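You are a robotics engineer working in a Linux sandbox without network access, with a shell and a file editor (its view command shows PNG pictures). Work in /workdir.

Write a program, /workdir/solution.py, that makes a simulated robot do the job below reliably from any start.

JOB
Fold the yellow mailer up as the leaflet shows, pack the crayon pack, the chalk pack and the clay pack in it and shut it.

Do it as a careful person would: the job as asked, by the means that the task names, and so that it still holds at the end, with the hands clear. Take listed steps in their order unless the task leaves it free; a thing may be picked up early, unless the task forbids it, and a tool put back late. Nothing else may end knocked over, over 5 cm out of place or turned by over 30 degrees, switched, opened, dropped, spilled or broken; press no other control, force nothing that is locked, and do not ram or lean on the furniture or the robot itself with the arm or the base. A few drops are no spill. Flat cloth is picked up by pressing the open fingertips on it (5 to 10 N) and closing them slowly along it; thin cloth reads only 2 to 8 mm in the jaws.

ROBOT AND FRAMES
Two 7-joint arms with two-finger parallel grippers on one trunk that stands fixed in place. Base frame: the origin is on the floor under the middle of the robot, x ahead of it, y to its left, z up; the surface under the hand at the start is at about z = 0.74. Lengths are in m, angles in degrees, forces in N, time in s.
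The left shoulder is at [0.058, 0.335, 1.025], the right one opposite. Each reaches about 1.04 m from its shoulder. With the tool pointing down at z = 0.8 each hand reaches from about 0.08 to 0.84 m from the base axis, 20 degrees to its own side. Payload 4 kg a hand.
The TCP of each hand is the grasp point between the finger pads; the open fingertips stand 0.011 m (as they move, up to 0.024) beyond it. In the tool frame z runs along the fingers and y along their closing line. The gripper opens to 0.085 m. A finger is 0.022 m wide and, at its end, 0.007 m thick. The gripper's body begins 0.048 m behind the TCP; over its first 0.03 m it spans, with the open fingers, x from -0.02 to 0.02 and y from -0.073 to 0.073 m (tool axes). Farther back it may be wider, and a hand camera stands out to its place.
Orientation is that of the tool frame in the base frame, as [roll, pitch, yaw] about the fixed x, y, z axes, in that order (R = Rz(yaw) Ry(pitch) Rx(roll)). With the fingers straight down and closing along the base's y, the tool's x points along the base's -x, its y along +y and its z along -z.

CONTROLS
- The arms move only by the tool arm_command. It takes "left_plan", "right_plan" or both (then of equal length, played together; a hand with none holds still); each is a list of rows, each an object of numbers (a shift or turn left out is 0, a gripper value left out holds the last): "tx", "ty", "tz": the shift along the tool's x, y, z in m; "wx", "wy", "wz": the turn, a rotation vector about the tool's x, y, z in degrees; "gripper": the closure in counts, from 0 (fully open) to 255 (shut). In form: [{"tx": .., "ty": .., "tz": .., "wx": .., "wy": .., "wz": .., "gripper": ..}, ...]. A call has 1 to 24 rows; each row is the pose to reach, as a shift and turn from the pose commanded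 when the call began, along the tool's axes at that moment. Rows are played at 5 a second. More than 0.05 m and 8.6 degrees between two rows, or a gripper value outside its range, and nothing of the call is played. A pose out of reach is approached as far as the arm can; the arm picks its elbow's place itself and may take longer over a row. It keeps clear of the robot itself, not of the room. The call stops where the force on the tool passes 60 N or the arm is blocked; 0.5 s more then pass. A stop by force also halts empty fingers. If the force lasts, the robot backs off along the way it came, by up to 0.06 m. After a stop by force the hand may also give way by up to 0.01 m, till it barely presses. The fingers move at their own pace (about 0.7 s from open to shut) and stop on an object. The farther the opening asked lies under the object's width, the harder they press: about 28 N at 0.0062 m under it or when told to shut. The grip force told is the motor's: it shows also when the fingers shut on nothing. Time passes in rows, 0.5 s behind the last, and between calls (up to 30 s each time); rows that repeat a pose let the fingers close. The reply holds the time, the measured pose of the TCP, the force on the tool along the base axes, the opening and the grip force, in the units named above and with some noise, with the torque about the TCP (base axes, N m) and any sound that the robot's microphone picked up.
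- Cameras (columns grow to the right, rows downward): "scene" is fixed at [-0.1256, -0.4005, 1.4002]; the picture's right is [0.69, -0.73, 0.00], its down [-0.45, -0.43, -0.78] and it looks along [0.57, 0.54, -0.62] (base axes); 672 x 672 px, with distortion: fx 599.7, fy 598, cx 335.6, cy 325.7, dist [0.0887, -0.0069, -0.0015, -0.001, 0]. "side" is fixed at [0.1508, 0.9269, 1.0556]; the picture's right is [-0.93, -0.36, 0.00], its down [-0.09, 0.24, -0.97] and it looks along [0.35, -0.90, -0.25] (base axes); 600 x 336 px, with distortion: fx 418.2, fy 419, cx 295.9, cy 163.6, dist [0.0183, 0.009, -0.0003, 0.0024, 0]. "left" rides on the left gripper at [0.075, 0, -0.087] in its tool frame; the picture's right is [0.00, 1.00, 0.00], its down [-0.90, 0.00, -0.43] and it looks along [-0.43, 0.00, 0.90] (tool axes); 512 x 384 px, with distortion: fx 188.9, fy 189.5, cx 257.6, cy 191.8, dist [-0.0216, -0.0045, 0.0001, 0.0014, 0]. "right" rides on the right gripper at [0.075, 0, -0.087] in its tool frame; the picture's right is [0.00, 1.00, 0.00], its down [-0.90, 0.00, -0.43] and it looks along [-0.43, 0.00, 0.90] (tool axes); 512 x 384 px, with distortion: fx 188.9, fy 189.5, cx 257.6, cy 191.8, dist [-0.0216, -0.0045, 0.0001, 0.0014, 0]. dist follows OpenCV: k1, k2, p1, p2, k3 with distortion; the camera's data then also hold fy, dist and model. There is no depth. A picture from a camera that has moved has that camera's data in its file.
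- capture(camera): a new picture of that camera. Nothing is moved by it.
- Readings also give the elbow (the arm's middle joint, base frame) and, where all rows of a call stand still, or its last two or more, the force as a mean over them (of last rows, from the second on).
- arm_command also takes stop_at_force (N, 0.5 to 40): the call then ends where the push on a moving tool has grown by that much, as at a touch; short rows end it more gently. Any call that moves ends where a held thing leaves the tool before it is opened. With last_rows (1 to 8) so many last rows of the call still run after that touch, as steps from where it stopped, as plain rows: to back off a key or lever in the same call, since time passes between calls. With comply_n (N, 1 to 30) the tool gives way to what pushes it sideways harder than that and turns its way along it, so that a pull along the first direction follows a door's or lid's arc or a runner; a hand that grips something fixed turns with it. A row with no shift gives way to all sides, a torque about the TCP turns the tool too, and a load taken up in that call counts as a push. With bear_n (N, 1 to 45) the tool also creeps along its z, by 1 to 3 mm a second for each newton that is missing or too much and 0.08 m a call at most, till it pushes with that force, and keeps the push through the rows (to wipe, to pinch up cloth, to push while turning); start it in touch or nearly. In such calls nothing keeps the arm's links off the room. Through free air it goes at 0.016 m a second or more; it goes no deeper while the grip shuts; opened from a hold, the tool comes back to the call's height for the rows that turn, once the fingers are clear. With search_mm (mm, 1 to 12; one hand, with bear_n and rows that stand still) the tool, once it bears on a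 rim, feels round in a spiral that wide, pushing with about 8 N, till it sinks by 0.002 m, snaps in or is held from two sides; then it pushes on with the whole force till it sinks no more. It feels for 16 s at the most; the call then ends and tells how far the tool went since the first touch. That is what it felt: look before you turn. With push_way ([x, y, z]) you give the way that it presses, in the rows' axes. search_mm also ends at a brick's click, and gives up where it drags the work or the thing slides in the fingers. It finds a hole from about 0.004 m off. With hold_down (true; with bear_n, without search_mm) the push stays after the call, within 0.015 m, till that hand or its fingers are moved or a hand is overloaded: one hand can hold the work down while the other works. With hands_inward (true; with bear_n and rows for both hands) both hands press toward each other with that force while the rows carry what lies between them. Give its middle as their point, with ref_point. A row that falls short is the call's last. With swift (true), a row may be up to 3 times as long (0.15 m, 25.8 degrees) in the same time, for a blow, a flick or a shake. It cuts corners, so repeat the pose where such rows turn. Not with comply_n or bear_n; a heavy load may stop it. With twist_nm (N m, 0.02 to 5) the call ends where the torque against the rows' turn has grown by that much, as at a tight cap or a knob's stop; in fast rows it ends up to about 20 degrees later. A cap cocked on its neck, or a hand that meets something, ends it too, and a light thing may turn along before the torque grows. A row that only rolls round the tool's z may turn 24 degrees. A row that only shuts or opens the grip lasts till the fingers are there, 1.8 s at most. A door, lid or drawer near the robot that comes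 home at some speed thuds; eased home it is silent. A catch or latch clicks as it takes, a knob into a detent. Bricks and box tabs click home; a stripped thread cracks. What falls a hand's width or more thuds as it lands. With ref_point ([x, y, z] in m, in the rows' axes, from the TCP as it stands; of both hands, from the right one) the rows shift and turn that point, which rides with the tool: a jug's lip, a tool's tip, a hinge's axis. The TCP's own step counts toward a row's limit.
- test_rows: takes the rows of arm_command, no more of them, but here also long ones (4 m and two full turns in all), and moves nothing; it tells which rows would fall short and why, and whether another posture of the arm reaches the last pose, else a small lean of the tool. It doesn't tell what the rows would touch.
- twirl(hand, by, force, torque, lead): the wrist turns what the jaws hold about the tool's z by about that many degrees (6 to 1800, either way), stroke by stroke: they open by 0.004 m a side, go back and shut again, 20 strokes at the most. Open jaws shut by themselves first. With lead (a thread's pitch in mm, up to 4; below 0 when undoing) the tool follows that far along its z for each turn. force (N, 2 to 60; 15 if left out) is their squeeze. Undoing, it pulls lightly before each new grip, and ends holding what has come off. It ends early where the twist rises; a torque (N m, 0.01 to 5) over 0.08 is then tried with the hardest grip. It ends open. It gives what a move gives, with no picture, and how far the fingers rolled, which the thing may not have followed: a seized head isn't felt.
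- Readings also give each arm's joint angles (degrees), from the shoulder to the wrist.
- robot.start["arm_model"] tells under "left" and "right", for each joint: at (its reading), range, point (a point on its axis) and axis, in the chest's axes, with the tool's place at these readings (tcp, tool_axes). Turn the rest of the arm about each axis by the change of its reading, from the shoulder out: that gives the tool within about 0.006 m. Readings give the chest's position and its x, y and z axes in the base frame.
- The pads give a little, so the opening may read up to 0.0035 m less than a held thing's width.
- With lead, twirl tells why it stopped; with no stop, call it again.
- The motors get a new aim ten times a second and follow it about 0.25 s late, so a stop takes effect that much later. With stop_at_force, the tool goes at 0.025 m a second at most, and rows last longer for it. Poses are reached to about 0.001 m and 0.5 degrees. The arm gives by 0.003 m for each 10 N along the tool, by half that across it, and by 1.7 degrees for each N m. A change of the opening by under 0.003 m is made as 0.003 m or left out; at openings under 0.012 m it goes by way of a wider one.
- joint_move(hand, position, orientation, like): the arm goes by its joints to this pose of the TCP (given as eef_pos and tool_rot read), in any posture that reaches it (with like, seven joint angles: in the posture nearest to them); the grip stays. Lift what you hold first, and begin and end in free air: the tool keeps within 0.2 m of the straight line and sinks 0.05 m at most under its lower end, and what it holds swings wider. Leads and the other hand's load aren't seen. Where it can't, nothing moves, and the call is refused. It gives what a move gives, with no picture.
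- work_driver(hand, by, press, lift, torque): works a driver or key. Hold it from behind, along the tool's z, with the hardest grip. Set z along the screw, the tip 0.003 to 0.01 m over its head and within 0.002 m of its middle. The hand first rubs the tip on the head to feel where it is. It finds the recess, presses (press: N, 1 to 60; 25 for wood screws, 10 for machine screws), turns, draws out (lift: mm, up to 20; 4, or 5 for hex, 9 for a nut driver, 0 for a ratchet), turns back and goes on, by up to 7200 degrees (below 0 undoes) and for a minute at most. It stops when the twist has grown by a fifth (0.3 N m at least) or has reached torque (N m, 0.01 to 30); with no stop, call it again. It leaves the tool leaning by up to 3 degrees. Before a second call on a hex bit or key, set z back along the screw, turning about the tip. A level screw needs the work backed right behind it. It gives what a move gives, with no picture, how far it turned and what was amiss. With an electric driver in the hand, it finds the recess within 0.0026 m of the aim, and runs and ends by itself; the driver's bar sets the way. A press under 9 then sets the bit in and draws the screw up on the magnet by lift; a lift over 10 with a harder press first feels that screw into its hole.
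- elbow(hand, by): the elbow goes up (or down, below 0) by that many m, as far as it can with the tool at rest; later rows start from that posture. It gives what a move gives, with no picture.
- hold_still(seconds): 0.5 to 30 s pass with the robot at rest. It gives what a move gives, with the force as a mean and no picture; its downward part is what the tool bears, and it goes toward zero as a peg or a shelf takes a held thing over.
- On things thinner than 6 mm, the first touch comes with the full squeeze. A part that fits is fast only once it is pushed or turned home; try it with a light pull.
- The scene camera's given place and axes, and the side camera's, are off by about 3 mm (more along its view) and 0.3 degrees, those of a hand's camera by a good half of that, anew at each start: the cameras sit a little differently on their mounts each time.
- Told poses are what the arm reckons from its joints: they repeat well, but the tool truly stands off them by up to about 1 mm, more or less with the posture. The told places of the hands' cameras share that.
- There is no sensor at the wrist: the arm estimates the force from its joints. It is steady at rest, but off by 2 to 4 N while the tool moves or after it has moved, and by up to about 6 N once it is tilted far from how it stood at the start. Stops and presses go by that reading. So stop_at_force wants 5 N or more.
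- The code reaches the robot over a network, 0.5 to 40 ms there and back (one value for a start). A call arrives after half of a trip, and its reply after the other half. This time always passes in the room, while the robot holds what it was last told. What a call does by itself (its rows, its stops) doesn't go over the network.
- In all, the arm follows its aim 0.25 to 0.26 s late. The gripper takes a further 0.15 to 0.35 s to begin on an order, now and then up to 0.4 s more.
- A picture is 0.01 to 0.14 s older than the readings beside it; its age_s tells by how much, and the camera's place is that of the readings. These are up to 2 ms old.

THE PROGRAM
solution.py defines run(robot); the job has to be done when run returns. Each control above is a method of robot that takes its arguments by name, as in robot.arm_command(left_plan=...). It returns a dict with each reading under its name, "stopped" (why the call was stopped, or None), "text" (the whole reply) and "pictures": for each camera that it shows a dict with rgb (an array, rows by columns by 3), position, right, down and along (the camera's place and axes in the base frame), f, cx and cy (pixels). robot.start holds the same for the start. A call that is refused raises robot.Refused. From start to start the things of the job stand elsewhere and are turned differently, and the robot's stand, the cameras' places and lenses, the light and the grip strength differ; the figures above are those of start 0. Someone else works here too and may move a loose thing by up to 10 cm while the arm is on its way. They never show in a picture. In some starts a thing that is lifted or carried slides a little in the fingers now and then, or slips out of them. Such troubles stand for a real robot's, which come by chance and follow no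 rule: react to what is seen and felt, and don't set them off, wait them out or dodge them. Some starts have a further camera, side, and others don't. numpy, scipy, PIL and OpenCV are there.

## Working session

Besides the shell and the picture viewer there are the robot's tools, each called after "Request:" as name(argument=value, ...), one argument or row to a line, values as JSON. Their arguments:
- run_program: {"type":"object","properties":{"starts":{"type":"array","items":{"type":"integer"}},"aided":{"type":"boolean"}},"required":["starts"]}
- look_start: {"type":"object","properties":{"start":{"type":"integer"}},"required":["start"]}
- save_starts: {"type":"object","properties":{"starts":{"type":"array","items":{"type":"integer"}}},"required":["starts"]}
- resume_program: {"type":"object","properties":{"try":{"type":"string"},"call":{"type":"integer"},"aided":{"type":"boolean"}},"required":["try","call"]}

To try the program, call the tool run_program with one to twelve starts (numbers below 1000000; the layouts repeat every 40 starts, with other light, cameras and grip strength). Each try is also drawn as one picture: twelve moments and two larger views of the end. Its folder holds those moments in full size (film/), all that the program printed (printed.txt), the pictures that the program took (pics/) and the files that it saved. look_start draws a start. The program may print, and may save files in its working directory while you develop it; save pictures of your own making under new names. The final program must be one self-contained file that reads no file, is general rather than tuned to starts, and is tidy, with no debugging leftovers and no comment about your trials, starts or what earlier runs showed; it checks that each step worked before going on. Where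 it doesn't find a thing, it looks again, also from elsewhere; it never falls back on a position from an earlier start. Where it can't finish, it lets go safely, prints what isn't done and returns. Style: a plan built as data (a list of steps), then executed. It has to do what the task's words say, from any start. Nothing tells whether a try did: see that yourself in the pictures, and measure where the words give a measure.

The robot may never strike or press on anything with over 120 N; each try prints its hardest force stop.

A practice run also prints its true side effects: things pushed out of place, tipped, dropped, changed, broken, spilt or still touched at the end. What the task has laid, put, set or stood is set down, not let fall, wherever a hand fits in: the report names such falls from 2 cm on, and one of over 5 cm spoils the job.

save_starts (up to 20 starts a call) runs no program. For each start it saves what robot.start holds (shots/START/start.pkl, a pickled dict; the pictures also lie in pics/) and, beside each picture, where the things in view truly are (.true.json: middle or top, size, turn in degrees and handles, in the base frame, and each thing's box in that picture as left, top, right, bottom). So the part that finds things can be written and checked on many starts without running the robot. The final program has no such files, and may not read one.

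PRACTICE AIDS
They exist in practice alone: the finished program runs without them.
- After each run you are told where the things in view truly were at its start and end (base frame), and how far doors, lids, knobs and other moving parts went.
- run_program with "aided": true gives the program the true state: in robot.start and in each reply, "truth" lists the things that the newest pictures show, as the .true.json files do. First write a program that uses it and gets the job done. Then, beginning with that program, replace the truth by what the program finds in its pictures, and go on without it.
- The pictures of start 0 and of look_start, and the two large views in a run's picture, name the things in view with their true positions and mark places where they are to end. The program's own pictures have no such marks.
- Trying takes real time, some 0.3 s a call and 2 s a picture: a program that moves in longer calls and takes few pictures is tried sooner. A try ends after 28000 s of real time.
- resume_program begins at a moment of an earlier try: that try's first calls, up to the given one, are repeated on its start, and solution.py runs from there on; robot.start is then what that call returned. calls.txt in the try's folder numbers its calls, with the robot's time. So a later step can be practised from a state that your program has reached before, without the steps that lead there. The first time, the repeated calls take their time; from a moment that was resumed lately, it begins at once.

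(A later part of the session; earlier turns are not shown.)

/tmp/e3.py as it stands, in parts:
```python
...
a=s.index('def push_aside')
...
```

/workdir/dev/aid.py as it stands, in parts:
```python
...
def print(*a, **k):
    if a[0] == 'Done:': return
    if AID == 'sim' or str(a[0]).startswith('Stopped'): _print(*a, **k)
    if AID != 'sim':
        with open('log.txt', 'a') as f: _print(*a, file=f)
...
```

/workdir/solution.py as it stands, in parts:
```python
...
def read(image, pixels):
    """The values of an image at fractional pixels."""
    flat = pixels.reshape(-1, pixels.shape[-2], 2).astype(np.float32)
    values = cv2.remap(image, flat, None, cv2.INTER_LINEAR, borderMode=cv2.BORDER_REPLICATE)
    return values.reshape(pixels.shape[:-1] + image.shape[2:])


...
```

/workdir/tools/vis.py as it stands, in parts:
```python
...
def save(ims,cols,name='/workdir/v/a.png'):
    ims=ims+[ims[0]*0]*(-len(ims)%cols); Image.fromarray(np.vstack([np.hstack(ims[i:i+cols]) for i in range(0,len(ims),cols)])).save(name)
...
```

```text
truly, parts that move: yellow mailer left back ear turns from 90 (shut) to 0 (open) degrees: 0 at the start, -15.3 to 172 on the way, 89.4 at the end; yellow mailer left outer wall turns from 90 (shut) to 0 (open) degrees: -0 at the start, -0.1 to 90.4 on the way, 89.6 at the end; yellow mailer left wall top turns from 90 (shut) to 0 (open) degrees: -0 at the start, -0 to 108.2 on the way, 94.3 at the end; yellow mailer left lid wing turns from 90 (shut) to 0 (open) degrees: 0 at the start, 0 to 172 on the way, 93.7 at the end; yellow mailer left inner wall turns from 90 (shut) to 0 (open) degrees: -0 at the start, -0.1 to 99.2 on the way, 85 at the end; yellow mailer back wall turns from 90 (shut) to 0 (open) degrees: -0 at the start, -0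 to 144.7 on the way, 91.3 at the end; yellow mailer left front ear turns from 90 (shut) to 0 (open) degrees: -0 at the start, -24.7 to 172 on the way, 89.4 at the end; yellow mailer lid turns from 90 (shut) to 0 (open) degrees: -0 at the start, -12.4 to 91.5 on the way, 91.5 at the end
Done: lay the blank straight
Done: crease the right inner wall
Done: crease the left inner wall
Done: crease the tuck flap
Done: bring the front wall onto the table
Done: crease the front wall
Done: fold the front wall up
Done: bring the tuck flap within reach
Done: fold the back wall up
Done: bring the sides within reach
Done: fold the right front ear in
Done: fold the right back ear in
Done: fold the left front ear in
Done: fold the left back ear in
Done: push the walls upright
Done: roll the right side over
Done: lock the right side
Done: roll the left side over
Done: lock the left side
Done: press the sides' tops flat
Done: turn the wrists back
Done: bring the box near the packs
Done: fold the right wing in
Done: fold the left wing in
Done: pack the crayon pack
Done: push the crayon pack aside
Done: pack the chalk pack
Done: push the chalk pack aside
Done: pack the clay pack
Done: turn the wrists back
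Done: fold the tuck flap
Done: shut the lid

start 333: the program ran to its end; ended at 755 s after 500 calls; force stops 0; side effects: none; picture: runs/098_start333/film.png
truly, at the start (base frame, m): yellow mailer middle [0.412, 0.083, 0.741], turned -73.0 degrees; crayon pack middle [0.406, -0.277, 0.753], turned -77.0 degrees; yellow mailer inside top [0.416, 0.084, 0.743], turned -73.0 degrees; chalk pack middle [0.485, -0.264, 0.753], turned -86.0 degrees; clay pack middle [0.564, -0.252, 0.753], turned -78.0 degrees; yellow mailer back wall middle [0.488, 0.106, 0.741], turned to -0.0 degrees (shut 90.0, open 0.0); art goods tray middle [0.485, -0.264, 0.747], turned -81.0 degrees; yellow mailer right back ear middle [0.518, -0.001, 0.741], turned to 0.0 degrees (shut 90.0, open 0.0); yellow mailer lid middle [0.561, 0.128, 0.741], turned to -0.0 degrees (shut 90.0, open 0.0); yellow mailer front wall middle [0.337, 0.06, 0.741], turned to 0.0 degrees (shut 90.0, open 0.0); yellow mailer left back ear middle [0.454, 0.212, 0.741], turned to 0.0 degrees (shut 90.0, open 0.0); yellow mailer right outer wall middle [0.448, -0.034, 0.741], turned to -0.0 degrees (shut 90.0, open 0.0); yellow mailer left outer wall middle [0.377, 0.201, 0.741], turned to -0.0 degrees (shut 90.0, open 0.0); yellow mailer right lid wing middle [0.591, 0.029, 0.741], turned to 0.0 degrees (shut 90.0, open 0.0); yellow mailer left lid wing middle [0.531, 0.227, 0.741], turned to 0.0 degrees (shut 90.0, open 0.0); yellow mailer right wall top middle [0.458, -0.066, 0.741], turned to -0.0 degrees (shut 90.0, open 0.0)
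truly, at the end (base frame, m): yellow mailer middle [0.463, 0.132, 0.741], turned -95.0 degrees; crayon pack middle [0.471, 0.183, 0.751], turned -10.0 degrees; yellow mailer inside top [0.467, 0.132, 0.743], turned -95.0 degrees; chalk pack middle [0.461, 0.084, 0.751], turned -2.0 degrees; clay pack middle [0.465, 0.136, 0.751], turned -5.0 degrees; yellow mailer left wall top middle [0.471, 0.222, 0.8], turned to 94.3 degrees (shut 90.0, open 0.0); yellow mailer right wall top middle [0.455, 0.042, 0.8], turned to 94.1 degrees (shut 90.0, open 0.0); yellow mailer left lid wing middle [0.472, 0.212, 0.777], turned to 93.6 degrees (shut 90.0, open 0.0); yellow mailer right lid wing middle [0.458, 0.051, 0.777], turned to 93.4 degrees (shut 90.0, open 0.0); yellow mailer left outer wall middle [0.471, 0.225, 0.771], turned to 89.6 degrees (shut 90.0, open 0.0); yellow mailer left front ear middle [0.443, 0.224, 0.77], turned to 89.4 degrees (shut 90.0, open 0.0); yellow mailer right outer wall middle [0.455, 0.039, 0.771], turned to 89.5 degrees (shut 90.0, open 0.0); yellow mailer left inner wall middle [0.471, 0.218, 0.771], turned to 85.0 degrees (shut 90.0, open 0.0); yellow mailer right front ear middle [0.427, 0.045, 0.77], turned to 89.4 degrees (shut 90.0, open 0.0); yellow mailer right inner wall middle [0.456, 0.046, 0.771], turned to 85.2 degrees (shut 90.0, open 0.0); yellow mailer left back ear middle [0.498, 0.219, 0.769], turned to 89.4 degrees (shut 90.0, open 0.0)
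truly, parts that move: yellow mailer back wall turns from 90 (shut) to 0 (open) degrees: -0 at the start, -0 to 143.8 on the way, 91.3 at the end; yellow mailer right back ear turns from 90 (shut) to 0 (open) degrees: 0 at the start, -13.6 to 172 on the way, 89.4 at the end; yellow mailer lid turns from 90 (shut) to 0 (open) degrees: -0 at the start, -12.4 to 91.5 on the way, 91.5 at the end; yellow mailer front wall turns from 90 (shut) to 0 (open) degrees: 0 at the start, 0 to 146.6 on the way, 89.1 at the end; yellow mailer left back ear turns from 90 (shut) to 0 (open) degrees: 0 at the start, -13.4 to 172 on the way, 89.4 at the end; yellow mailer right outer wall turns from 90 (shut) to 0 (open) degrees: -0 at the start, -0.1 to 96.4 on the way, 89.5 at the end; yellow mailer left outer wall turns from 90 (shut) to 0 (open) degrees: -0 at the start, -0.1 to 90.5 on the way, 89.6 at the end; yellow mailer right lid wing turns from 90 (shut) to 0 (open) degrees: 0 at the start, 0 to 172 on the way, 93.4 at the end
Done: lay the blank straight
Done: crease the right inner wall
Done: crease the left inner wall
Done: crease the tuck flap
Done: bring the front wall onto the table
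Done: crease the front wall
Done: fold the front wall up
Done: bring the tuck flap within reach
Done: fold the back wall up
Done: bring the sides within reach
Done: fold the right front ear in
Done: fold the right back ear in
Done: fold the left front ear in
Done: fold the left back ear in
Done: push the walls upright
Done: roll the right side over
Done: lock the right side
Done: roll the left side over
Done: lock the left side
Done: press the sides' tops flat
Done: turn the wrists back
Done: bring the box near the packs
Done: fold the right wing in
Done: fold the left wing in
Done: pack the crayon pack
Done: push the crayon pack aside
Done: pack the chalk pack
Done: push the chalk pack aside
Done: pack the clay pack
Done: turn the wrists back
Done: fold the tuck flap
Done: shut the lid

start 335: the program ran to its end; ended at 760 s after 487 calls; force stops 0; side effects: none; picture: runs/098_start335/film.png
truly, at the start (base frame, m): yellow mailer middle [0.361, 0.084, 0.741], turned -110.0 degrees; crayon pack middle [0.344, -0.243, 0.753], turned -82.0 degrees; yellow mailer inside top [0.365, 0.082, 0.743], turned -110.0 degrees; chalk pack middle [0.424, -0.238, 0.753], turned -91.0 degrees; clay pack middle [0.504, -0.233, 0.753], turned -83.0 degrees; green plug middle [0.527, -0.427, 0.746], turned -90.0 degrees; green plug middle [0.527, -0.453, 0.746], turned -90.0 degrees; blue plug middle [0.527, -0.487, 0.746], turned -90.0 degrees; blue plug middle [0.527, -0.513, 0.746], turned -90.0 degrees; green lead middle [0.641, -0.44, 0.743]; blue lead middle [0.641, -0.5, 0.743]; yellow mailer left back ear middle [0.471, 0.162, 0.741], turned to 0.0 degrees (shut 90.0, open 0.0); yellow mailer left outer wall middle [0.403, 0.199, 0.741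], turned to -0.0 degrees (shut 90.0, open 0.0); yellow mailer back wall middle [0.435, 0.057, 0.741], turned to -0.0 degrees (shut 90.0, open 0.0); yellow mailer left wall top middle [0.414, 0.23, 0.741], turned to -0.0 degrees (shut 90.0, open 0.0); yellow mailer left lid wing middle [0.542, 0.129, 0.741], turned to 0.0 degrees (shut 90.0, open 0.0)
truly, at the end (base frame, m): yellow mailer middle [0.461, 0.131, 0.741], turned -95.0 degrees; crayon pack middle [0.47, 0.178, 0.751], turned -8.0 degrees; yellow mailer inside top [0.465, 0.13, 0.743], turned -95.0 degrees; chalk pack middle [0.459, 0.08, 0.751], turned -5.0 degrees; clay pack middle [0.465, 0.13, 0.751], turned -5.0 degrees; yellow mailer left wall top middle [0.468, 0.22, 0.8], turned to 94.2 degrees (shut 90.0, open 0.0); yellow mailer right wall top middle [0.454, 0.041, 0.8], turned to 93.9 degrees (shut 90.0, open 0.0); yellow mailer left lid wing middle [0.469, 0.211, 0.777], turned to 93.6 degrees (shut 90.0, open 0.0); yellow mailer right lid wing middle [0.456, 0.05, 0.777], turned to 93.2 degrees (shut 90.0, open 0.0); yellow mailer left outer wall middle [0.469, 0.224, 0.771], turned to 89.6 degrees (shut 90.0, open 0.0); yellow mailer right outer wall middle [0.454, 0.037, 0.771], turned to 89.6 degrees (shut 90.0, open 0.0); yellow mailer left inner wall middle [0.468, 0.217, 0.771], turned to 85.1 degrees (shut 90.0, open 0.0); yellow mailer left front ear middle [0.44, 0.223, 0.77], turned to 89.4 degrees (shut 90.0, open 0.0); yellow mailer right front ear middle [0.426, 0.043, 0.77], turned to 89.4 degrees (shut 90.0, open 0.0); yellow mailer right inner wall middle [0.454, 0.044, 0.771], turned to 85.4 degrees (shut 90.0, open 0.0); yellow mailer left back ear middle [0.495, 0.218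, 0.769], turned to 89.4 degrees (shut 90.0, open 0.0)
truly, parts that move: yellow mailer left back ear turns from 90 (shut) to 0 (open) degrees: 0 at the start, -14.3 to 172 on the way, 89.4 at the end; yellow mailer left outer wall turns from 90 (shut) to 0 (open) degrees: -0 at the start, -0.1 to 90.5 on the way, 89.6 at the end; yellow mailer back wall turns from 90 (shut) to 0 (open) degrees: -0 at the start, -0 to 144.2 on the way, 91.3 at the end; yellow mailer left wall top turns from 90 (shut) to 0 (open) degrees: -0 at the start, -0 to 108.1 on the way, 94.2 at the end; yellow mailer left lid wing turns from 90 (shut) to 0 (open) degrees: 0 at the start, 0 to 172 on the way, 93.6 at the end; yellow mailer left inner wall turns from 90 (shut) to 0 (open) degrees: -0 at the start, -0.1 to 110.1 on the way, 85.1 at the end; yellow mailer left front ear turns from 90 (shut) to 0 (open) degrees: -0 at the start, -22.9 to 172 on the way, 89.4 at the end; yellow mailer right lid wing turns from 90 (shut) to 0 (open) degrees: 0 at the start, 0 to 172 on the way, 93.2 at the end
Done: lay the blank straight
Done: crease the right inner wall
Done: crease the left inner wall
Done: crease the tuck flap
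Done: bring the front wall onto the table
Done: crease the front wall
Done: fold the front wall up
Done: bring the tuck flap within reach
Done: fold the back wall up
Done: bring the sides within reach
Done: fold the right front ear in
Done: fold the right back ear in
Done: fold the left front ear in
Done: fold the left back ear in
Done: push the walls upright
Done: roll the right side over
Done: lock the right side
Done: roll the left side over
Done: lock the left side
Done: press the sides' tops flat
Done: turn the wrists back
Done: bring the box near the packs
Done: fold the right wing in
Done: fold the left wing in
Done: pack the crayon pack
Done: push the crayon pack aside
Done: pack the chalk pack
Done: push the chalk pack aside
Done: pack the clay pack
Done: turn the wrists back
Done: fold the tuck flap
Done: shut the lid

start 338: the program ran to its end; ended at 782 s after 505 calls; force stops 0; side effects: none; picture: runs/098_start338/film.png
truly, at the start (base frame, m): yellow mailer middle [0.383, 0.179, 0.741], turned -66.0 degrees; crayon pack middle [0.338, -0.211, 0.753], turned -80.0 degrees; yellow mailer inside top [0.387, 0.181, 0.743], turned -66.0 degrees; chalk pack middle [0.417, -0.203, 0.753], turned -89.0 degrees; clay pack middle [0.497, -0.195, 0.753], turned -81.0 degrees; yellow mailer right lid wing middle [0.567, 0.147, 0.741], turned to 0.0 degrees (shut 90.0, open 0.0); yellow mailer right back ear middle [0.498, 0.109, 0.741], turned to 0.0 degrees (shut 90.0, open 0.0); yellow mailer back wall middle [0.455, 0.211, 0.741], turned to -0.0 degrees (shut 90.0, open 0.0); yellow mailer lid middle [0.525, 0.242, 0.741], turned to -0.0 degrees (shut 90.0, open 0.0); yellow mailer right outer wall middle [0.432, 0.067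, 0.741], turned to -0.0 degrees (shut 90.0, open 0.0); yellow mailer tuck flap middle [0.592, 0.271, 0.741], turned to -0.0 degrees (shut 90.0, open 0.0); mailer leaflet middle [0.765, 0.113, 0.873], turned -99.0 degrees; yellow mailer right wall top middle [0.446, 0.037, 0.741], turned to -0.0 degrees (shut 90.0, open 0.0); yellow mailer right inner wall middle [0.458, 0.007, 0.741], turned to -0.0 degrees (shut 90.0, open 0.0); yellow mailer left lid wing middle [0.484, 0.337, 0.741], turned to 0.0 degrees (shut 90.0, open 0.0); art goods tray middle [0.417, -0.203, 0.747], turned -84.0 degrees
truly, at the end (base frame, m): yellow mailer middle [0.466, 0.133, 0.741], turned -95.0 degrees; crayon pack middle [0.476, 0.18, 0.751], turned -11.0 degrees; yellow mailer inside top [0.47, 0.132, 0.743], turned -95.0 degrees; chalk pack middle [0.466, 0.083, 0.751], turned -2.0 degrees; clay pack middle [0.469, 0.133, 0.751], turned -6.0 degrees; yellow mailer left wall top middle [0.474, 0.223, 0.8], turned to 94.2 degrees (shut 90.0, open 0.0); yellow mailer right wall top middle [0.458, 0.043, 0.8], turned to 94.0 degrees (shut 90.0, open 0.0); yellow mailer left lid wing middle [0.474, 0.213, 0.777], turned to 93.7 degrees (shut 90.0, open 0.0); yellow mailer right lid wing middle [0.46, 0.052, 0.777], turned to 93.3 degrees (shut 90.0, open 0.0); yellow mailer left outer wall middle [0.474, 0.226, 0.771], turned to 89.6 degrees (shut 90.0, open 0.0); yellow mailer left front ear middle [0.446, 0.225, 0.77], turned to 89.4 degrees (shut 90.0, open 0.0); yellow mailer left inner wall middle [0.473, 0.219, 0.771], turned to 85.1 degrees (shut 90.0, open 0.0); yellow mailer right outer wall middle [0.457, 0.04, 0.771], turned to 89.6 degrees (shut 90.0, open 0.0); yellow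 mailer right front ear middle [0.43, 0.045, 0.77], turned to 89.4 degrees (shut 90.0, open 0.0); yellow mailer right inner wall middle [0.458, 0.047, 0.771], turned to 85.3 degrees (shut 90.0, open 0.0); yellow mailer left back ear middle [0.501, 0.22, 0.769], turned to 89.4 degrees (shut 90.0, open 0.0)
truly, parts that move: yellow mailer right lid wing turns from 90 (shut) to 0 (open) degrees: 0 at the start, 0 to 172 on the way, 93.3 at the end; yellow mailer right back ear turns from 90 (shut) to 0 (open) degrees: 0 at the start, -14.8 to 172 on the way, 89.4 at the end; yellow mailer back wall turns from 90 (shut) to 0 (open) degrees: -0 at the start, -0 to 144.4 on the way, 91.3 at the end; yellow mailer lid turns from 90 (shut) to 0 (open) degrees: -0 at the start, -12.8 to 91.5 on the way, 91.5 at the end; yellow mailer right outer wall turns from 90 (shut) to 0 (open) degrees: -0 at the start, -0.1 to 95.5 on the way, 89.6 at the end; yellow mailer tuck flap turns from 90 (shut) to 0 (open) degrees: -0 at the start, -0 to 122.4 on the way, 88.1 at the end; yellow mailer right wall top turns from 90 (shut) to 0 (open) degrees: -0 at the start, -0 to 114.6 on the way, 94 at the end; yellow mailer right inner wall turns from 90 (shut) to 0 (open) degrees: -0 at the start, -8.3 to 99.7 on the way, 85.3 at the end
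Done: lay the blank straight
Done: crease the right inner wall
Done: crease the left inner wall
Done: crease the tuck flap
Done: bring the front wall onto the table
Done: crease the front wall
Done: fold the front wall up
Done: bring the tuck flap within reach
Done: fold the back wall up
Done: bring the sides within reach
Done: fold the right front ear in
Done: fold the right back ear in
Done: fold the left front ear in
Done: fold the left back ear in
Done: push the walls upright
Done: roll the right side over
Done: lock the right side
Done: roll the left side over
Done: lock the left side
Done: press the sides' tops flat
Done: turn the wrists back
Done: bring the box near the packs
Done: fold the right wing in
Done: fold the left wing in
Done: pack the crayon pack
Done: push the crayon pack aside
Done: pack the chalk pack
Done: push the chalk pack aside
Done: pack the clay pack
Done: turn the wrists back
Done: fold the tuck flap
Done: shut the lid

start 341: the program ran to its end; ended at 754 s after 494 calls; force stops 0; side effects: none; picture: runs/098_start341/film.png
truly, at the start (base frame, m): yellow mailer middle [0.352, 0.188, 0.741], turned -73.0 degrees; crayon pack middle [0.359, -0.193, 0.753], turned -65.0 degrees; yellow mailer inside top [0.356, 0.189, 0.743], turned -73.0 degrees; chalk pack middle [0.433, -0.164, 0.753], turned -74.0 degrees; clay pack middle [0.508, -0.136, 0.753], turned -66.0 degrees; yellow mailer lid middle [0.501, 0.233, 0.741], turned to -0.0 degrees (shut 90.0, open 0.0); yellow mailer back wall middle [0.427, 0.21, 0.741], turned to -0.0 degrees (shut 90.0, open 0.0); yellow mailer tuck flap middle [0.571, 0.254, 0.741], turned to -0.0 degrees (shut 90.0, open 0.0); yellow mailer left lid wing middle [0.471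, 0.332, 0.741], turned to 0.0 degrees (shut 90.0, open 0.0); yellow mailer right lid wing middle [0.531, 0.134, 0.741], turned to 0.0 degrees (shut 90.0, open 0.0); yellow mailer left back ear middle [0.394, 0.316, 0.741], turned to 0.0 degrees (shut 90.0, open 0.0); yellow mailer right back ear middle [0.458, 0.104, 0.741], turned to 0.0 degrees (shut 90.0, open 0.0); green plug middle [0.527, -0.327, 0.746], turned -90.0 degrees; art goods tray middle [0.433, -0.164, 0.747], turned -69.0 degrees; mailer leaflet middle [0.763, 0.21, 0.873], turned -77.0 degrees; yellow mailer left outer wall middle [0.316, 0.305, 0.741], turned to -0.0 degrees (shut 90.0, open 0.0)
truly, at the end (base frame, m): yellow mailer middle [0.462, 0.134, 0.741], turned -94.0 degrees; crayon pack middle [0.47, 0.181, 0.751], turned -11.0 degrees; yellow mailer inside top [0.466, 0.133, 0.743], turned -94.0 degrees; chalk pack middle [0.463, 0.084, 0.751], turned 3.0 degrees; clay pack middle [0.467, 0.134, 0.751], turned -5.0 degrees; yellow mailer left wall top middle [0.468, 0.224, 0.8], turned to 94.1 degrees (shut 90.0, open 0.0); yellow mailer right wall top middle [0.456, 0.044, 0.8], turned to 93.9 degrees (shut 90.0, open 0.0); yellow mailer left lid wing middle [0.468, 0.214, 0.777], turned to 93.9 degrees (shut 90.0, open 0.0); yellow mailer left outer wall middle [0.468, 0.227, 0.771], turned to 89.6 degrees (shut 90.0, open 0.0); yellow mailer right lid wing middle [0.458, 0.053, 0.777], turned to 93.1 degrees (shut 90.0, open 0.0); yellow mailer left inner wall middle [0.467, 0.22, 0.771], turned to 85.2 degrees (shut 90.0, open 0.0); yellow mailer left front ear middle [0.439, 0.226, 0.77], turned to 89.4 degrees (shut 90.0, open 0.0); yellow mailer right outer wall middle [0.455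, 0.04, 0.771], turned to 89.6 degrees (shut 90.0, open 0.0); yellow mailer right front ear middle [0.428, 0.046, 0.77], turned to 89.4 degrees (shut 90.0, open 0.0); yellow mailer right inner wall middle [0.456, 0.048, 0.771], turned to 85.4 degrees (shut 90.0, open 0.0); yellow mailer left back ear middle [0.495, 0.222, 0.769], turned to 89.4 degrees (shut 90.0, open 0.0)
truly, parts that move: yellow mailer lid turns from 90 (shut) to 0 (open) degrees: -0 at the start, -13.8 to 91.5 on the way, 91.5 at the end; yellow mailer back wall turns from 90 (shut) to 0 (open) degrees: -0 at the start, -0 to 144.9 on the way, 91.3 at the end; yellow mailer tuck flap turns from 90 (shut) to 0 (open) degrees: -0 at the start, -0 to 117.3 on the way, 88.1 at the end; yellow mailer left lid wing turns from 90 (shut) to 0 (open) degrees: 0 at the start, 0 to 172 on the way, 93.9 at the end; yellow mailer right lid wing turns from 90 (shut) to 0 (open) degrees: 0 at the start, 0 to 172 on the way, 93.1 at the end; yellow mailer left back ear turns from 90 (shut) to 0 (open) degrees: 0 at the start, -16 to 172 on the way, 89.4 at the end; yellow mailer right back ear turns from 90 (shut) to 0 (open) degrees: 0 at the start, -16.1 to 172 on the way, 89.4 at the end; yellow mailer left outer wall turns from 90 (shut) to 0 (open) degrees: -0 at the start, -0.1 to 90.4 on the way, 89.6 at the end
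Done: lay the blank straight
Done: crease the right inner wall
Done: crease the left inner wall
Done: crease the tuck flap
Done: bring the front wall onto the table
Done: crease the front wall
Done: fold the front wall up
Done: bring the tuck flap within reach
Done: fold the back wall up
Done: bring the sides within reach
Done: fold the right front ear in
Done: fold the right back ear in
Done: fold the left front ear in
Done: fold the left back ear in
Done: push the walls upright
Done: roll the right side over
Done: lock the right side
Done: roll the left side over
Done: lock the left side
Done: press the sides' tops flat
Done: turn the wrists back
Done: bring the box near the packs
Done: fold the right wing in
Done: fold the left wing in
Done: pack the crayon pack
Done: push the crayon pack aside
Done: pack the chalk pack
Done: push the chalk pack aside
Done: pack the clay pack
Done: turn the wrists back
Done: fold the tuck flap
Done: shut the lid

start 343: the program ran to its end; ended at 756 s after 486 calls; force stops 0; side effects: none; picture: runs/098_start343/film.png
truly, at the start (base frame, m): yellow mailer middle [0.41, 0.211, 0.741], turned -84.0 degrees; crayon pack middle [0.393, -0.105, 0.753], turned -77.0 degrees; yellow mailer inside top [0.414, 0.211, 0.743], turned -84.0 degrees; chalk pack middle [0.472, -0.093, 0.753], turned -86.0 degrees; clay pack middle [0.552, -0.081, 0.753], turned -78.0 degrees; yellow mailer left lid wing middle [0.555, 0.329, 0.741], turned to 0.0 degrees (shut 90.0, open 0.0); yellow mailer left back ear middle [0.476, 0.329, 0.741], turned to 0.0 degrees (shut 90.0, open 0.0); art goods tray middle [0.472, -0.093, 0.747], turned -81.0 degrees; yellow mailer back wall middle [0.488, 0.219, 0.741], turned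 to -0.0 degrees (shut 90.0, open 0.0); yellow mailer lid middle [0.565, 0.226, 0.741], turned to -0.0 degrees (shut 90.0, open 0.0); yellow mailer left outer wall middle [0.398, 0.333, 0.741], turned to -0.0 degrees (shut 90.0, open 0.0); yellow mailer right inner wall middle [0.428, 0.024, 0.741], turned to -0.0 degrees (shut 90.0, open 0.0); yellow mailer tuck flap middle [0.638, 0.233, 0.741], turned to -0.0 degrees (shut 90.0, open 0.0); yellow mailer left wall top middle [0.395, 0.366, 0.741], turned to -0.0 degrees (shut 90.0, open 0.0); yellow mailer right wall top middle [0.425, 0.056, 0.741], turned to -0.0 degrees (shut 90.0, open 0.0); yellow mailer left inner wall middle [0.392, 0.398, 0.741], turned to -0.0 degrees (shut 90.0, open 0.0)
truly, at the end (base frame, m): yellow mailer middle [0.482, 0.15, 0.741], turned -96.0 degrees; crayon pack middle [0.49, 0.197, 0.751], turned -6.0 degrees; yellow mailer inside top [0.486, 0.149, 0.743], turned -96.0 degrees; chalk pack middle [0.48, 0.099, 0.751], turned -7.0 degrees; clay pack middle [0.485, 0.151, 0.751], turned -6.0 degrees; yellow mailer left wall top middle [0.491, 0.24, 0.8], turned to 94.2 degrees (shut 90.0, open 0.0); yellow mailer right wall top middle [0.473, 0.06, 0.8], turned to 93.9 degrees (shut 90.0, open 0.0); yellow mailer left lid wing middle [0.491, 0.23, 0.777], turned to 93.5 degrees (shut 90.0, open 0.0); yellow mailer right lid wing middle [0.476, 0.069, 0.777], turned to 93.3 degrees (shut 90.0, open 0.0); yellow mailer left outer wall middle [0.491, 0.243, 0.771], turned to 89.6 degrees (shut 90.0, open 0.0); yellow mailer right outer wall middle [0.473, 0.057, 0.771], turned to 89.6 degrees (shut 90.0, open 0.0); yellow mailer left front ear middle [0.463, 0.242, 0.77], turned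 to 89.4 degrees (shut 90.0, open 0.0); yellow mailer left inner wall middle [0.491, 0.236, 0.771], turned to 85.0 degrees (shut 90.0, open 0.0); yellow mailer right front ear middle [0.445, 0.063, 0.77], turned to 89.4 degrees (shut 90.0, open 0.0); yellow mailer right inner wall middle [0.474, 0.064, 0.771], turned to 85.4 degrees (shut 90.0, open 0.0); yellow mailer left back ear middle [0.518, 0.237, 0.769], turned to 89.4 degrees (shut 90.0, open 0.0)
truly, parts that move: yellow mailer left lid wing turns from 90 (shut) to 0 (open) degrees: 0 at the start, 0 to 172 on the way, 93.5 at the end; yellow mailer left back ear turns from 90 (shut) to 0 (open) degrees: 0 at the start, -15.5 to 172 on the way, 89.4 at the end; yellow mailer back wall turns from 90 (shut) to 0 (open) degrees: -0 at the start, -0 to 144.8 on the way, 91.3 at the end; yellow mailer lid turns from 90 (shut) to 0 (open) degrees: -0 at the start, -11.5 to 91.5 on the way, 91.5 at the end; yellow mailer left outer wall turns from 90 (shut) to 0 (open) degrees: -0 at the start, -0.1 to 90.4 on the way, 89.6 at the end; yellow mailer right inner wall turns from 90 (shut) to 0 (open) degrees: -0 at the start, -0.2 to 109.1 on the way, 85.4 at the end; yellow mailer tuck flap turns from 90 (shut) to 0 (open) degrees: -0 at the start, -0 to 122.6 on the way, 88.1 at the end; yellow mailer left wall top turns from 90 (shut) to 0 (open) degrees: -0 at the start, -0 to 110.3 on the way, 94.2 at the end
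Done: lay the blank straight
Done: crease the right inner wall
Done: crease the left inner wall
Done: crease the tuck flap
Done: bring the front wall onto the table
Done: crease the front wall
Done: fold the front wall up
Done: bring the tuck flap within reach
Done: fold the back wall up
Done: bring the sides within reach
Done: fold the right front ear in
Done: fold the right back ear in
Done: fold the left front ear in
Done: fold the left back ear in
Done: push the walls upright
Done: roll the right side over
Done: lock the right side
Done: roll the left side over
Done: lock the left side
Done: press the sides' tops flat
Done: turn the wrists back
Done: bring the box near the packs
Done: fold the right wing in
Done: fold the left wing in
Done: pack the crayon pack
Done: push the crayon pack aside
Done: pack the chalk pack
Done: push the chalk pack aside
Done: pack the clay pack
Done: turn the wrists back
Done: fold the tuck flap
Done: shut the lid

start 349: the program ran to its end; ended at 759 s after 494 calls; force stops 0; side effects: none; picture: runs/098_start349/film.png
truly, at the start (base frame, m): yellow mailer middle [0.352, 0.211, 0.741], turned -81.0 degrees; crayon pack middle [0.293, -0.175, 0.753], turned -77.0 degrees; yellow mailer inside top [0.356, 0.212, 0.743], turned -81.0 degrees; chalk pack middle [0.372, -0.162, 0.753], turned -86.0 degrees; clay pack middle [0.451, -0.149, 0.753], turned -78.0 degrees; yellow mailer lid middle [0.506, 0.235, 0.741], turned to -0.0 degrees (shut 90.0, open 0.0); yellow mailer back wall middle [0.43, 0.223, 0.741], turned to -0.0 degrees (shut 90.0, open 0.0); yellow mailer left lid wing middle [0.49, 0.337, 0.741], turned to 0.0 degrees (shut 90.0, open 0.0); yellow mailer tuck flap middle [0.578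, 0.246, 0.741], turned to -0.0 degrees (shut 90.0, open 0.0); yellow mailer left back ear middle [0.411, 0.333, 0.741], turned to 0.0 degrees (shut 90.0, open 0.0); art goods tray middle [0.372, -0.162, 0.747], turned -81.0 degrees; yellow mailer right lid wing middle [0.521, 0.133, 0.741], turned to 0.0 degrees (shut 90.0, open 0.0); yellow mailer right back ear middle [0.445, 0.113, 0.741], turned to 0.0 degrees (shut 90.0, open 0.0); green plug middle [0.477, -0.327, 0.746], turned -90.0 degrees; mailer leaflet middle [0.739, 0.198, 0.873], turned -81.0 degrees; yellow mailer left outer wall middle [0.333, 0.333, 0.741], turned to -0.0 degrees (shut 90.0, open 0.0)
truly, at the end (base frame, m): yellow mailer middle [0.467, 0.134, 0.741], turned -95.0 degrees; crayon pack middle [0.476, 0.186, 0.751], turned -12.0 degrees; yellow mailer inside top [0.471, 0.134, 0.743], turned -95.0 degrees; chalk pack middle [0.465, 0.085, 0.751], turned -4.0 degrees; clay pack middle [0.469, 0.135, 0.751], turned -10.0 degrees; yellow mailer left wall top middle [0.476, 0.224, 0.8], turned to 94.3 degrees (shut 90.0, open 0.0); yellow mailer right wall top middle [0.459, 0.044, 0.8], turned to 94.0 degrees (shut 90.0, open 0.0); yellow mailer left lid wing middle [0.476, 0.214, 0.777], turned to 93.5 degrees (shut 90.0, open 0.0); yellow mailer left outer wall middle [0.476, 0.227, 0.771], turned to 89.6 degrees (shut 90.0, open 0.0); yellow mailer left front ear middle [0.448, 0.227, 0.77], turned to 89.4 degrees (shut 90.0, open 0.0); yellow mailer right lid wing middle [0.461, 0.054, 0.777], turned to 93.1 degrees (shut 90.0, open 0.0); yellow mailer left inner wall middle [0.475, 0.22, 0.771], turned to 85.0 degrees (shut 90.0, open 0.0); yellow mailer right outer wall middle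 [0.459, 0.041, 0.771], turned to 89.6 degrees (shut 90.0, open 0.0); yellow mailer right front ear middle [0.431, 0.047, 0.77], turned to 89.4 degrees (shut 90.0, open 0.0); yellow mailer right inner wall middle [0.459, 0.048, 0.771], turned to 85.3 degrees (shut 90.0, open 0.0); yellow mailer left back ear middle [0.503, 0.221, 0.769], turned to 89.4 degrees (shut 90.0, open 0.0)
truly, parts that move: yellow mailer lid turns from 90 (shut) to 0 (open) degrees: -0 at the start, -13.2 to 91.5 on the way, 91.5 at the end; yellow mailer back wall turns from 90 (shut) to 0 (open) degrees: -0 at the start, -0 to 144.9 on the way, 91.3 at the end; yellow mailer left lid wing turns from 90 (shut) to 0 (open) degrees: 0 at the start, 0 to 172 on the way, 93.5 at the end; yellow mailer tuck flap turns from 90 (shut) to 0 (open) degrees: -0 at the start, -0 to 120.2 on the way, 88.1 at the end; yellow mailer left back ear turns from 90 (shut) to 0 (open) degrees: 0 at the start, -16.2 to 172 on the way, 89.4 at the end; yellow mailer right lid wing turns from 90 (shut) to 0 (open) degrees: 0 at the start, 0 to 172 on the way, 93.1 at the end; yellow mailer right back ear turns from 90 (shut) to 0 (open) degrees: 0 at the start, -16.3 to 172 on the way, 89.4 at the end; yellow mailer left outer wall turns from 90 (shut) to 0 (open) degrees: -0 at the start, -0.1 to 90.4 on the way, 89.6 at the end
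Done: lay the blank straight
Done: crease the right inner wall
Done: crease the left inner wall
Done: crease the tuck flap
Done: bring the front wall onto the table
Done: crease the front wall
Done: fold the front wall up
Done: bring the tuck flap within reach
Done: fold the back wall up
Done: bring the sides within reach
Done: fold the right front ear in
Done: fold the right back ear in
Done: fold the left front ear in
Done: fold the left back ear in
Done: push the walls upright
Done: roll the right side over
Done: lock the right side
Done: roll the left side over
Done: lock the left side
Done: press the sides' tops flat
Done: turn the wrists back
Done: bring the box near the packs
Done: fold the right wing in
Done: fold the left wing in
Done: pack the crayon pack
Done: push the crayon pack aside
Done: pack the chalk pack
Done: push the chalk pack aside
Done: pack the clay pack
Done: turn the wrists back
Done: fold the tuck flap
Done: shut the lid

start 357: the program ran to its end; ended at 771 s after 500 calls; force stops 0; side effects: none; picture: runs/098_start357/film.png
truly, at the start (base frame, m): yellow mailer middle [0.333, 0.204, 0.741], turned -78.0 degrees; crayon pack middle [0.323, -0.181, 0.753], turned -81.0 degrees; yellow mailer inside top [0.337, 0.205, 0.743], turned -78.0 degrees; chalk pack middle [0.402, -0.174, 0.753], turned -90.0 degrees; clay pack middle [0.482, -0.168, 0.753], turned -82.0 degrees; yellow mailer lid middle [0.485, 0.236, 0.741], turned to -0.0 degrees (shut 90.0, open 0.0); yellow mailer tuck flap middle [0.557, 0.25, 0.741], turned to -0.0 degrees (shut 90.0, open 0.0); yellow mailer back wall middle [0.41, 0.22, 0.741], turned to -0.0 degrees (shut 90.0, open 0.0); yellow mailer right lid wing middle [0.506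, 0.134, 0.741], turned to 0.0 degrees (shut 90.0, open 0.0); mailer leaflet middle [0.729, 0.23, 0.873], turned -85.0 degrees; yellow mailer left lid wing middle [0.464, 0.337, 0.741], turned to 0.0 degrees (shut 90.0, open 0.0); yellow mailer right back ear middle [0.431, 0.111, 0.741], turned to 0.0 degrees (shut 90.0, open 0.0); yellow mailer left back ear middle [0.386, 0.329, 0.741], turned to 0.0 degrees (shut 90.0, open 0.0); green plug middle [0.477, -0.327, 0.746], turned -90.0 degrees; art goods tray middle [0.402, -0.174, 0.747], turned -85.0 degrees; green plug middle [0.477, -0.353, 0.746], turned -90.0 degrees
truly, at the end (base frame, m): yellow mailer middle [0.465, 0.133, 0.741], turned -96.0 degrees; crayon pack middle [0.474, 0.18, 0.751], turned -12.0 degrees; yellow mailer inside top [0.469, 0.133, 0.743], turned -96.0 degrees; chalk pack middle [0.462, 0.084, 0.751], turned -3.0 degrees; clay pack middle [0.465, 0.134, 0.751], turned -6.0 degrees; yellow mailer left wall top middle [0.474, 0.223, 0.8], turned to 94.3 degrees (shut 90.0, open 0.0); yellow mailer right wall top middle [0.455, 0.044, 0.8], turned to 94.1 degrees (shut 90.0, open 0.0); yellow mailer left lid wing middle [0.474, 0.213, 0.777], turned to 93.8 degrees (shut 90.0, open 0.0); yellow mailer right lid wing middle [0.458, 0.053, 0.777], turned to 93.3 degrees (shut 90.0, open 0.0); yellow mailer left outer wall middle [0.474, 0.226, 0.771], turned to 89.5 degrees (shut 90.0, open 0.0); yellow mailer right outer wall middle [0.455, 0.04, 0.771], turned to 89.5 degrees (shut 90.0, open 0.0); yellow mailer left front ear middle [0.446, 0.226, 0.77], turned to 89.4 degrees (shut 90.0, open 0.0); yellow mailer left inner wall middle [0.474, 0.219, 0.771], turned to 85.0 degrees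 (shut 90.0, open 0.0); yellow mailer right front ear middle [0.427, 0.047, 0.77], turned to 89.4 degrees (shut 90.0, open 0.0); yellow mailer right inner wall middle [0.456, 0.047, 0.771], turned to 85.2 degrees (shut 90.0, open 0.0); yellow mailer left back ear middle [0.501, 0.22, 0.769], turned to 89.4 degrees (shut 90.0, open 0.0)
truly, parts that move: yellow mailer lid turns from 90 (shut) to 0 (open) degrees: -0 at the start, -12.5 to 91.5 on the way, 91.5 at the end; yellow mailer tuck flap turns from 90 (shut) to 0 (open) degrees: -0 at the start, -0 to 123.5 on the way, 88.1 at the end; yellow mailer back wall turns from 90 (shut) to 0 (open) degrees: -0 at the start, -0 to 145.1 on the way, 91.3 at the end; yellow mailer right lid wing turns from 90 (shut) to 0 (open) degrees: 0 at the start, 0 to 172 on the way, 93.3 at the end; yellow mailer left lid wing turns from 90 (shut) to 0 (open) degrees: 0 at the start, 0 to 172 on the way, 93.8 at the end; yellow mailer right back ear turns from 90 (shut) to 0 (open) degrees: 0 at the start, -16.7 to 172 on the way, 89.4 at the end; yellow mailer left back ear turns from 90 (shut) to 0 (open) degrees: 0 at the start, -16.5 to 172 on the way, 89.4 at the end; yellow mailer left outer wall turns from 90 (shut) to 0 (open) degrees: -0 at the start, -0.1 to 90.4 on the way, 89.5 at the end
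Done: lay the blank straight
Done: crease the right inner wall
Done: crease the left inner wall
Done: crease the tuck flap
Done: bring the front wall onto the table
Done: crease the front wall
Done: fold the front wall up
Done: bring the tuck flap within reach
Done: fold the back wall up
Done: bring the sides within reach
Done: fold the right front ear in
Done: fold the right back ear in
Done: fold the left front ear in
Done: fold the left back ear in
Done: push the walls upright
Done: roll the right side over
Done: lock the right side
Done: roll the left side over
Done: lock the left side
Done: press the sides' tops flat
Done: turn the wrists back
Done: bring the box near the packs
Done: fold the right wing in
Done: fold the left wing in
Done: pack the crayon pack
Done: push the crayon pack aside
Done: pack the chalk pack
Done: push the chalk pack aside
Done: pack the clay pack
Done: turn the wrists back
Done: fold the tuck flap
Done: shut the lid
```

```bash
cd /workdir; cmp solution.py solution_098.py && echo same; grep -l "Trouble\|Stopped\|letting go" runs/098_*/printed.txt; python3 - <<'E'
import glob,cv2,numpy as np
from PIL import Image
fs=sorted(glob.glob('runs/098_start326/pics/*_right.png'))[-9:]; ims=[]
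for f in fs:
    im=np.array(Image.open(f).convert('RGB'))[20:260,130:450]; im=cv2.resize(im,None,fx=1.3,fy=1.3,interpolation=cv2.INTER_CUBIC); cv2.putText(im,f[-13:],(3,15),0,.5,(255,0,0)); ims.append(im)
Image.fromarray(np.vstack([np.hstack(ims[i:i+3]) for i in (0,3,6)])).save('v/a.png')
E
```

```text
same
```

View /workdir/v/a.png

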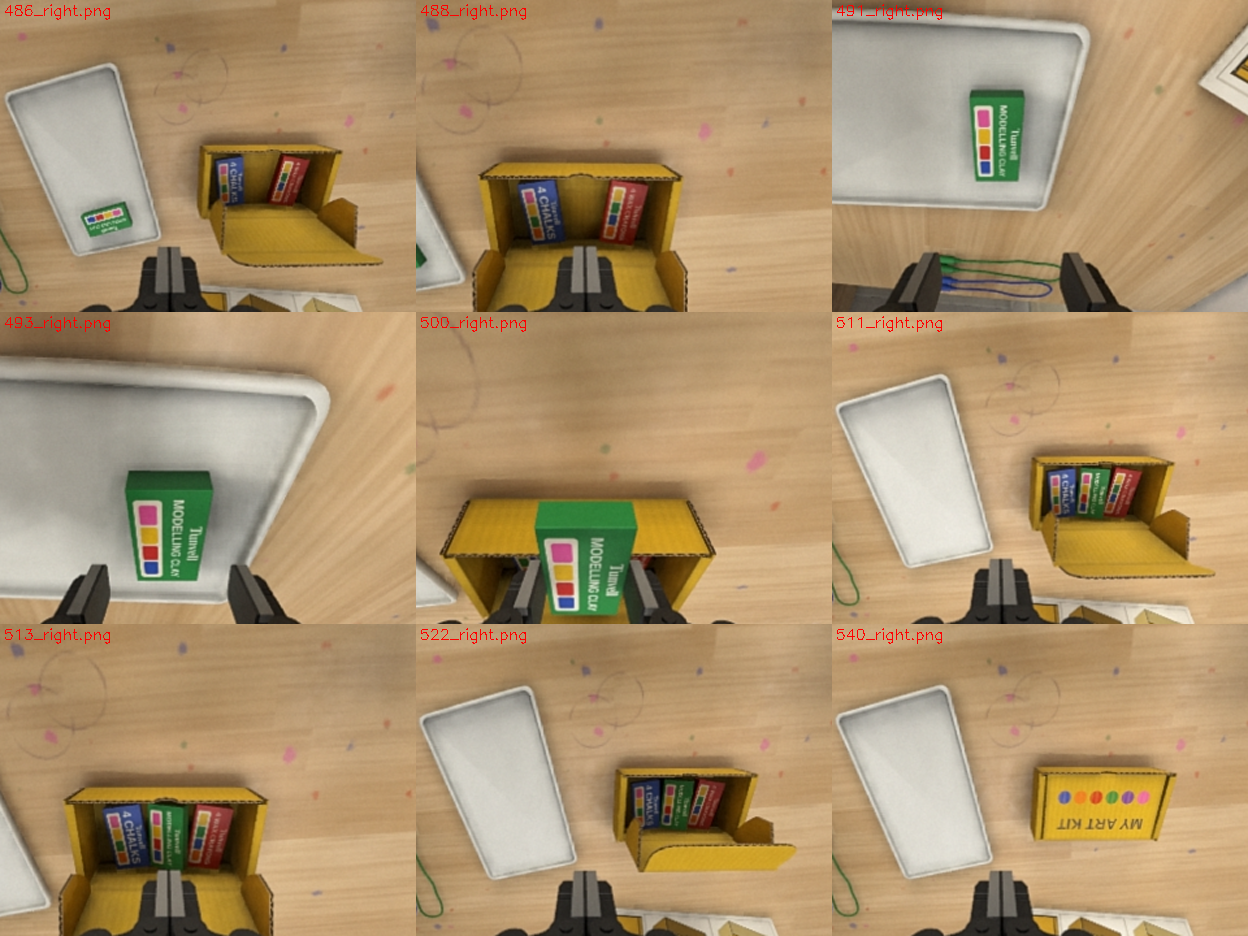

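```bash
cd /workdir && cmp solution.py solution_098.py && echo identical && python3 -c "import ast;ast.parse(open('solution.py').read());print('parses')" && wc -l solution.py && grep -nE "open\(|pickle|truth|imwrite|np\.load|np\.save" solution.py | head
```

```text
identical
parses
1559 solution.py
```

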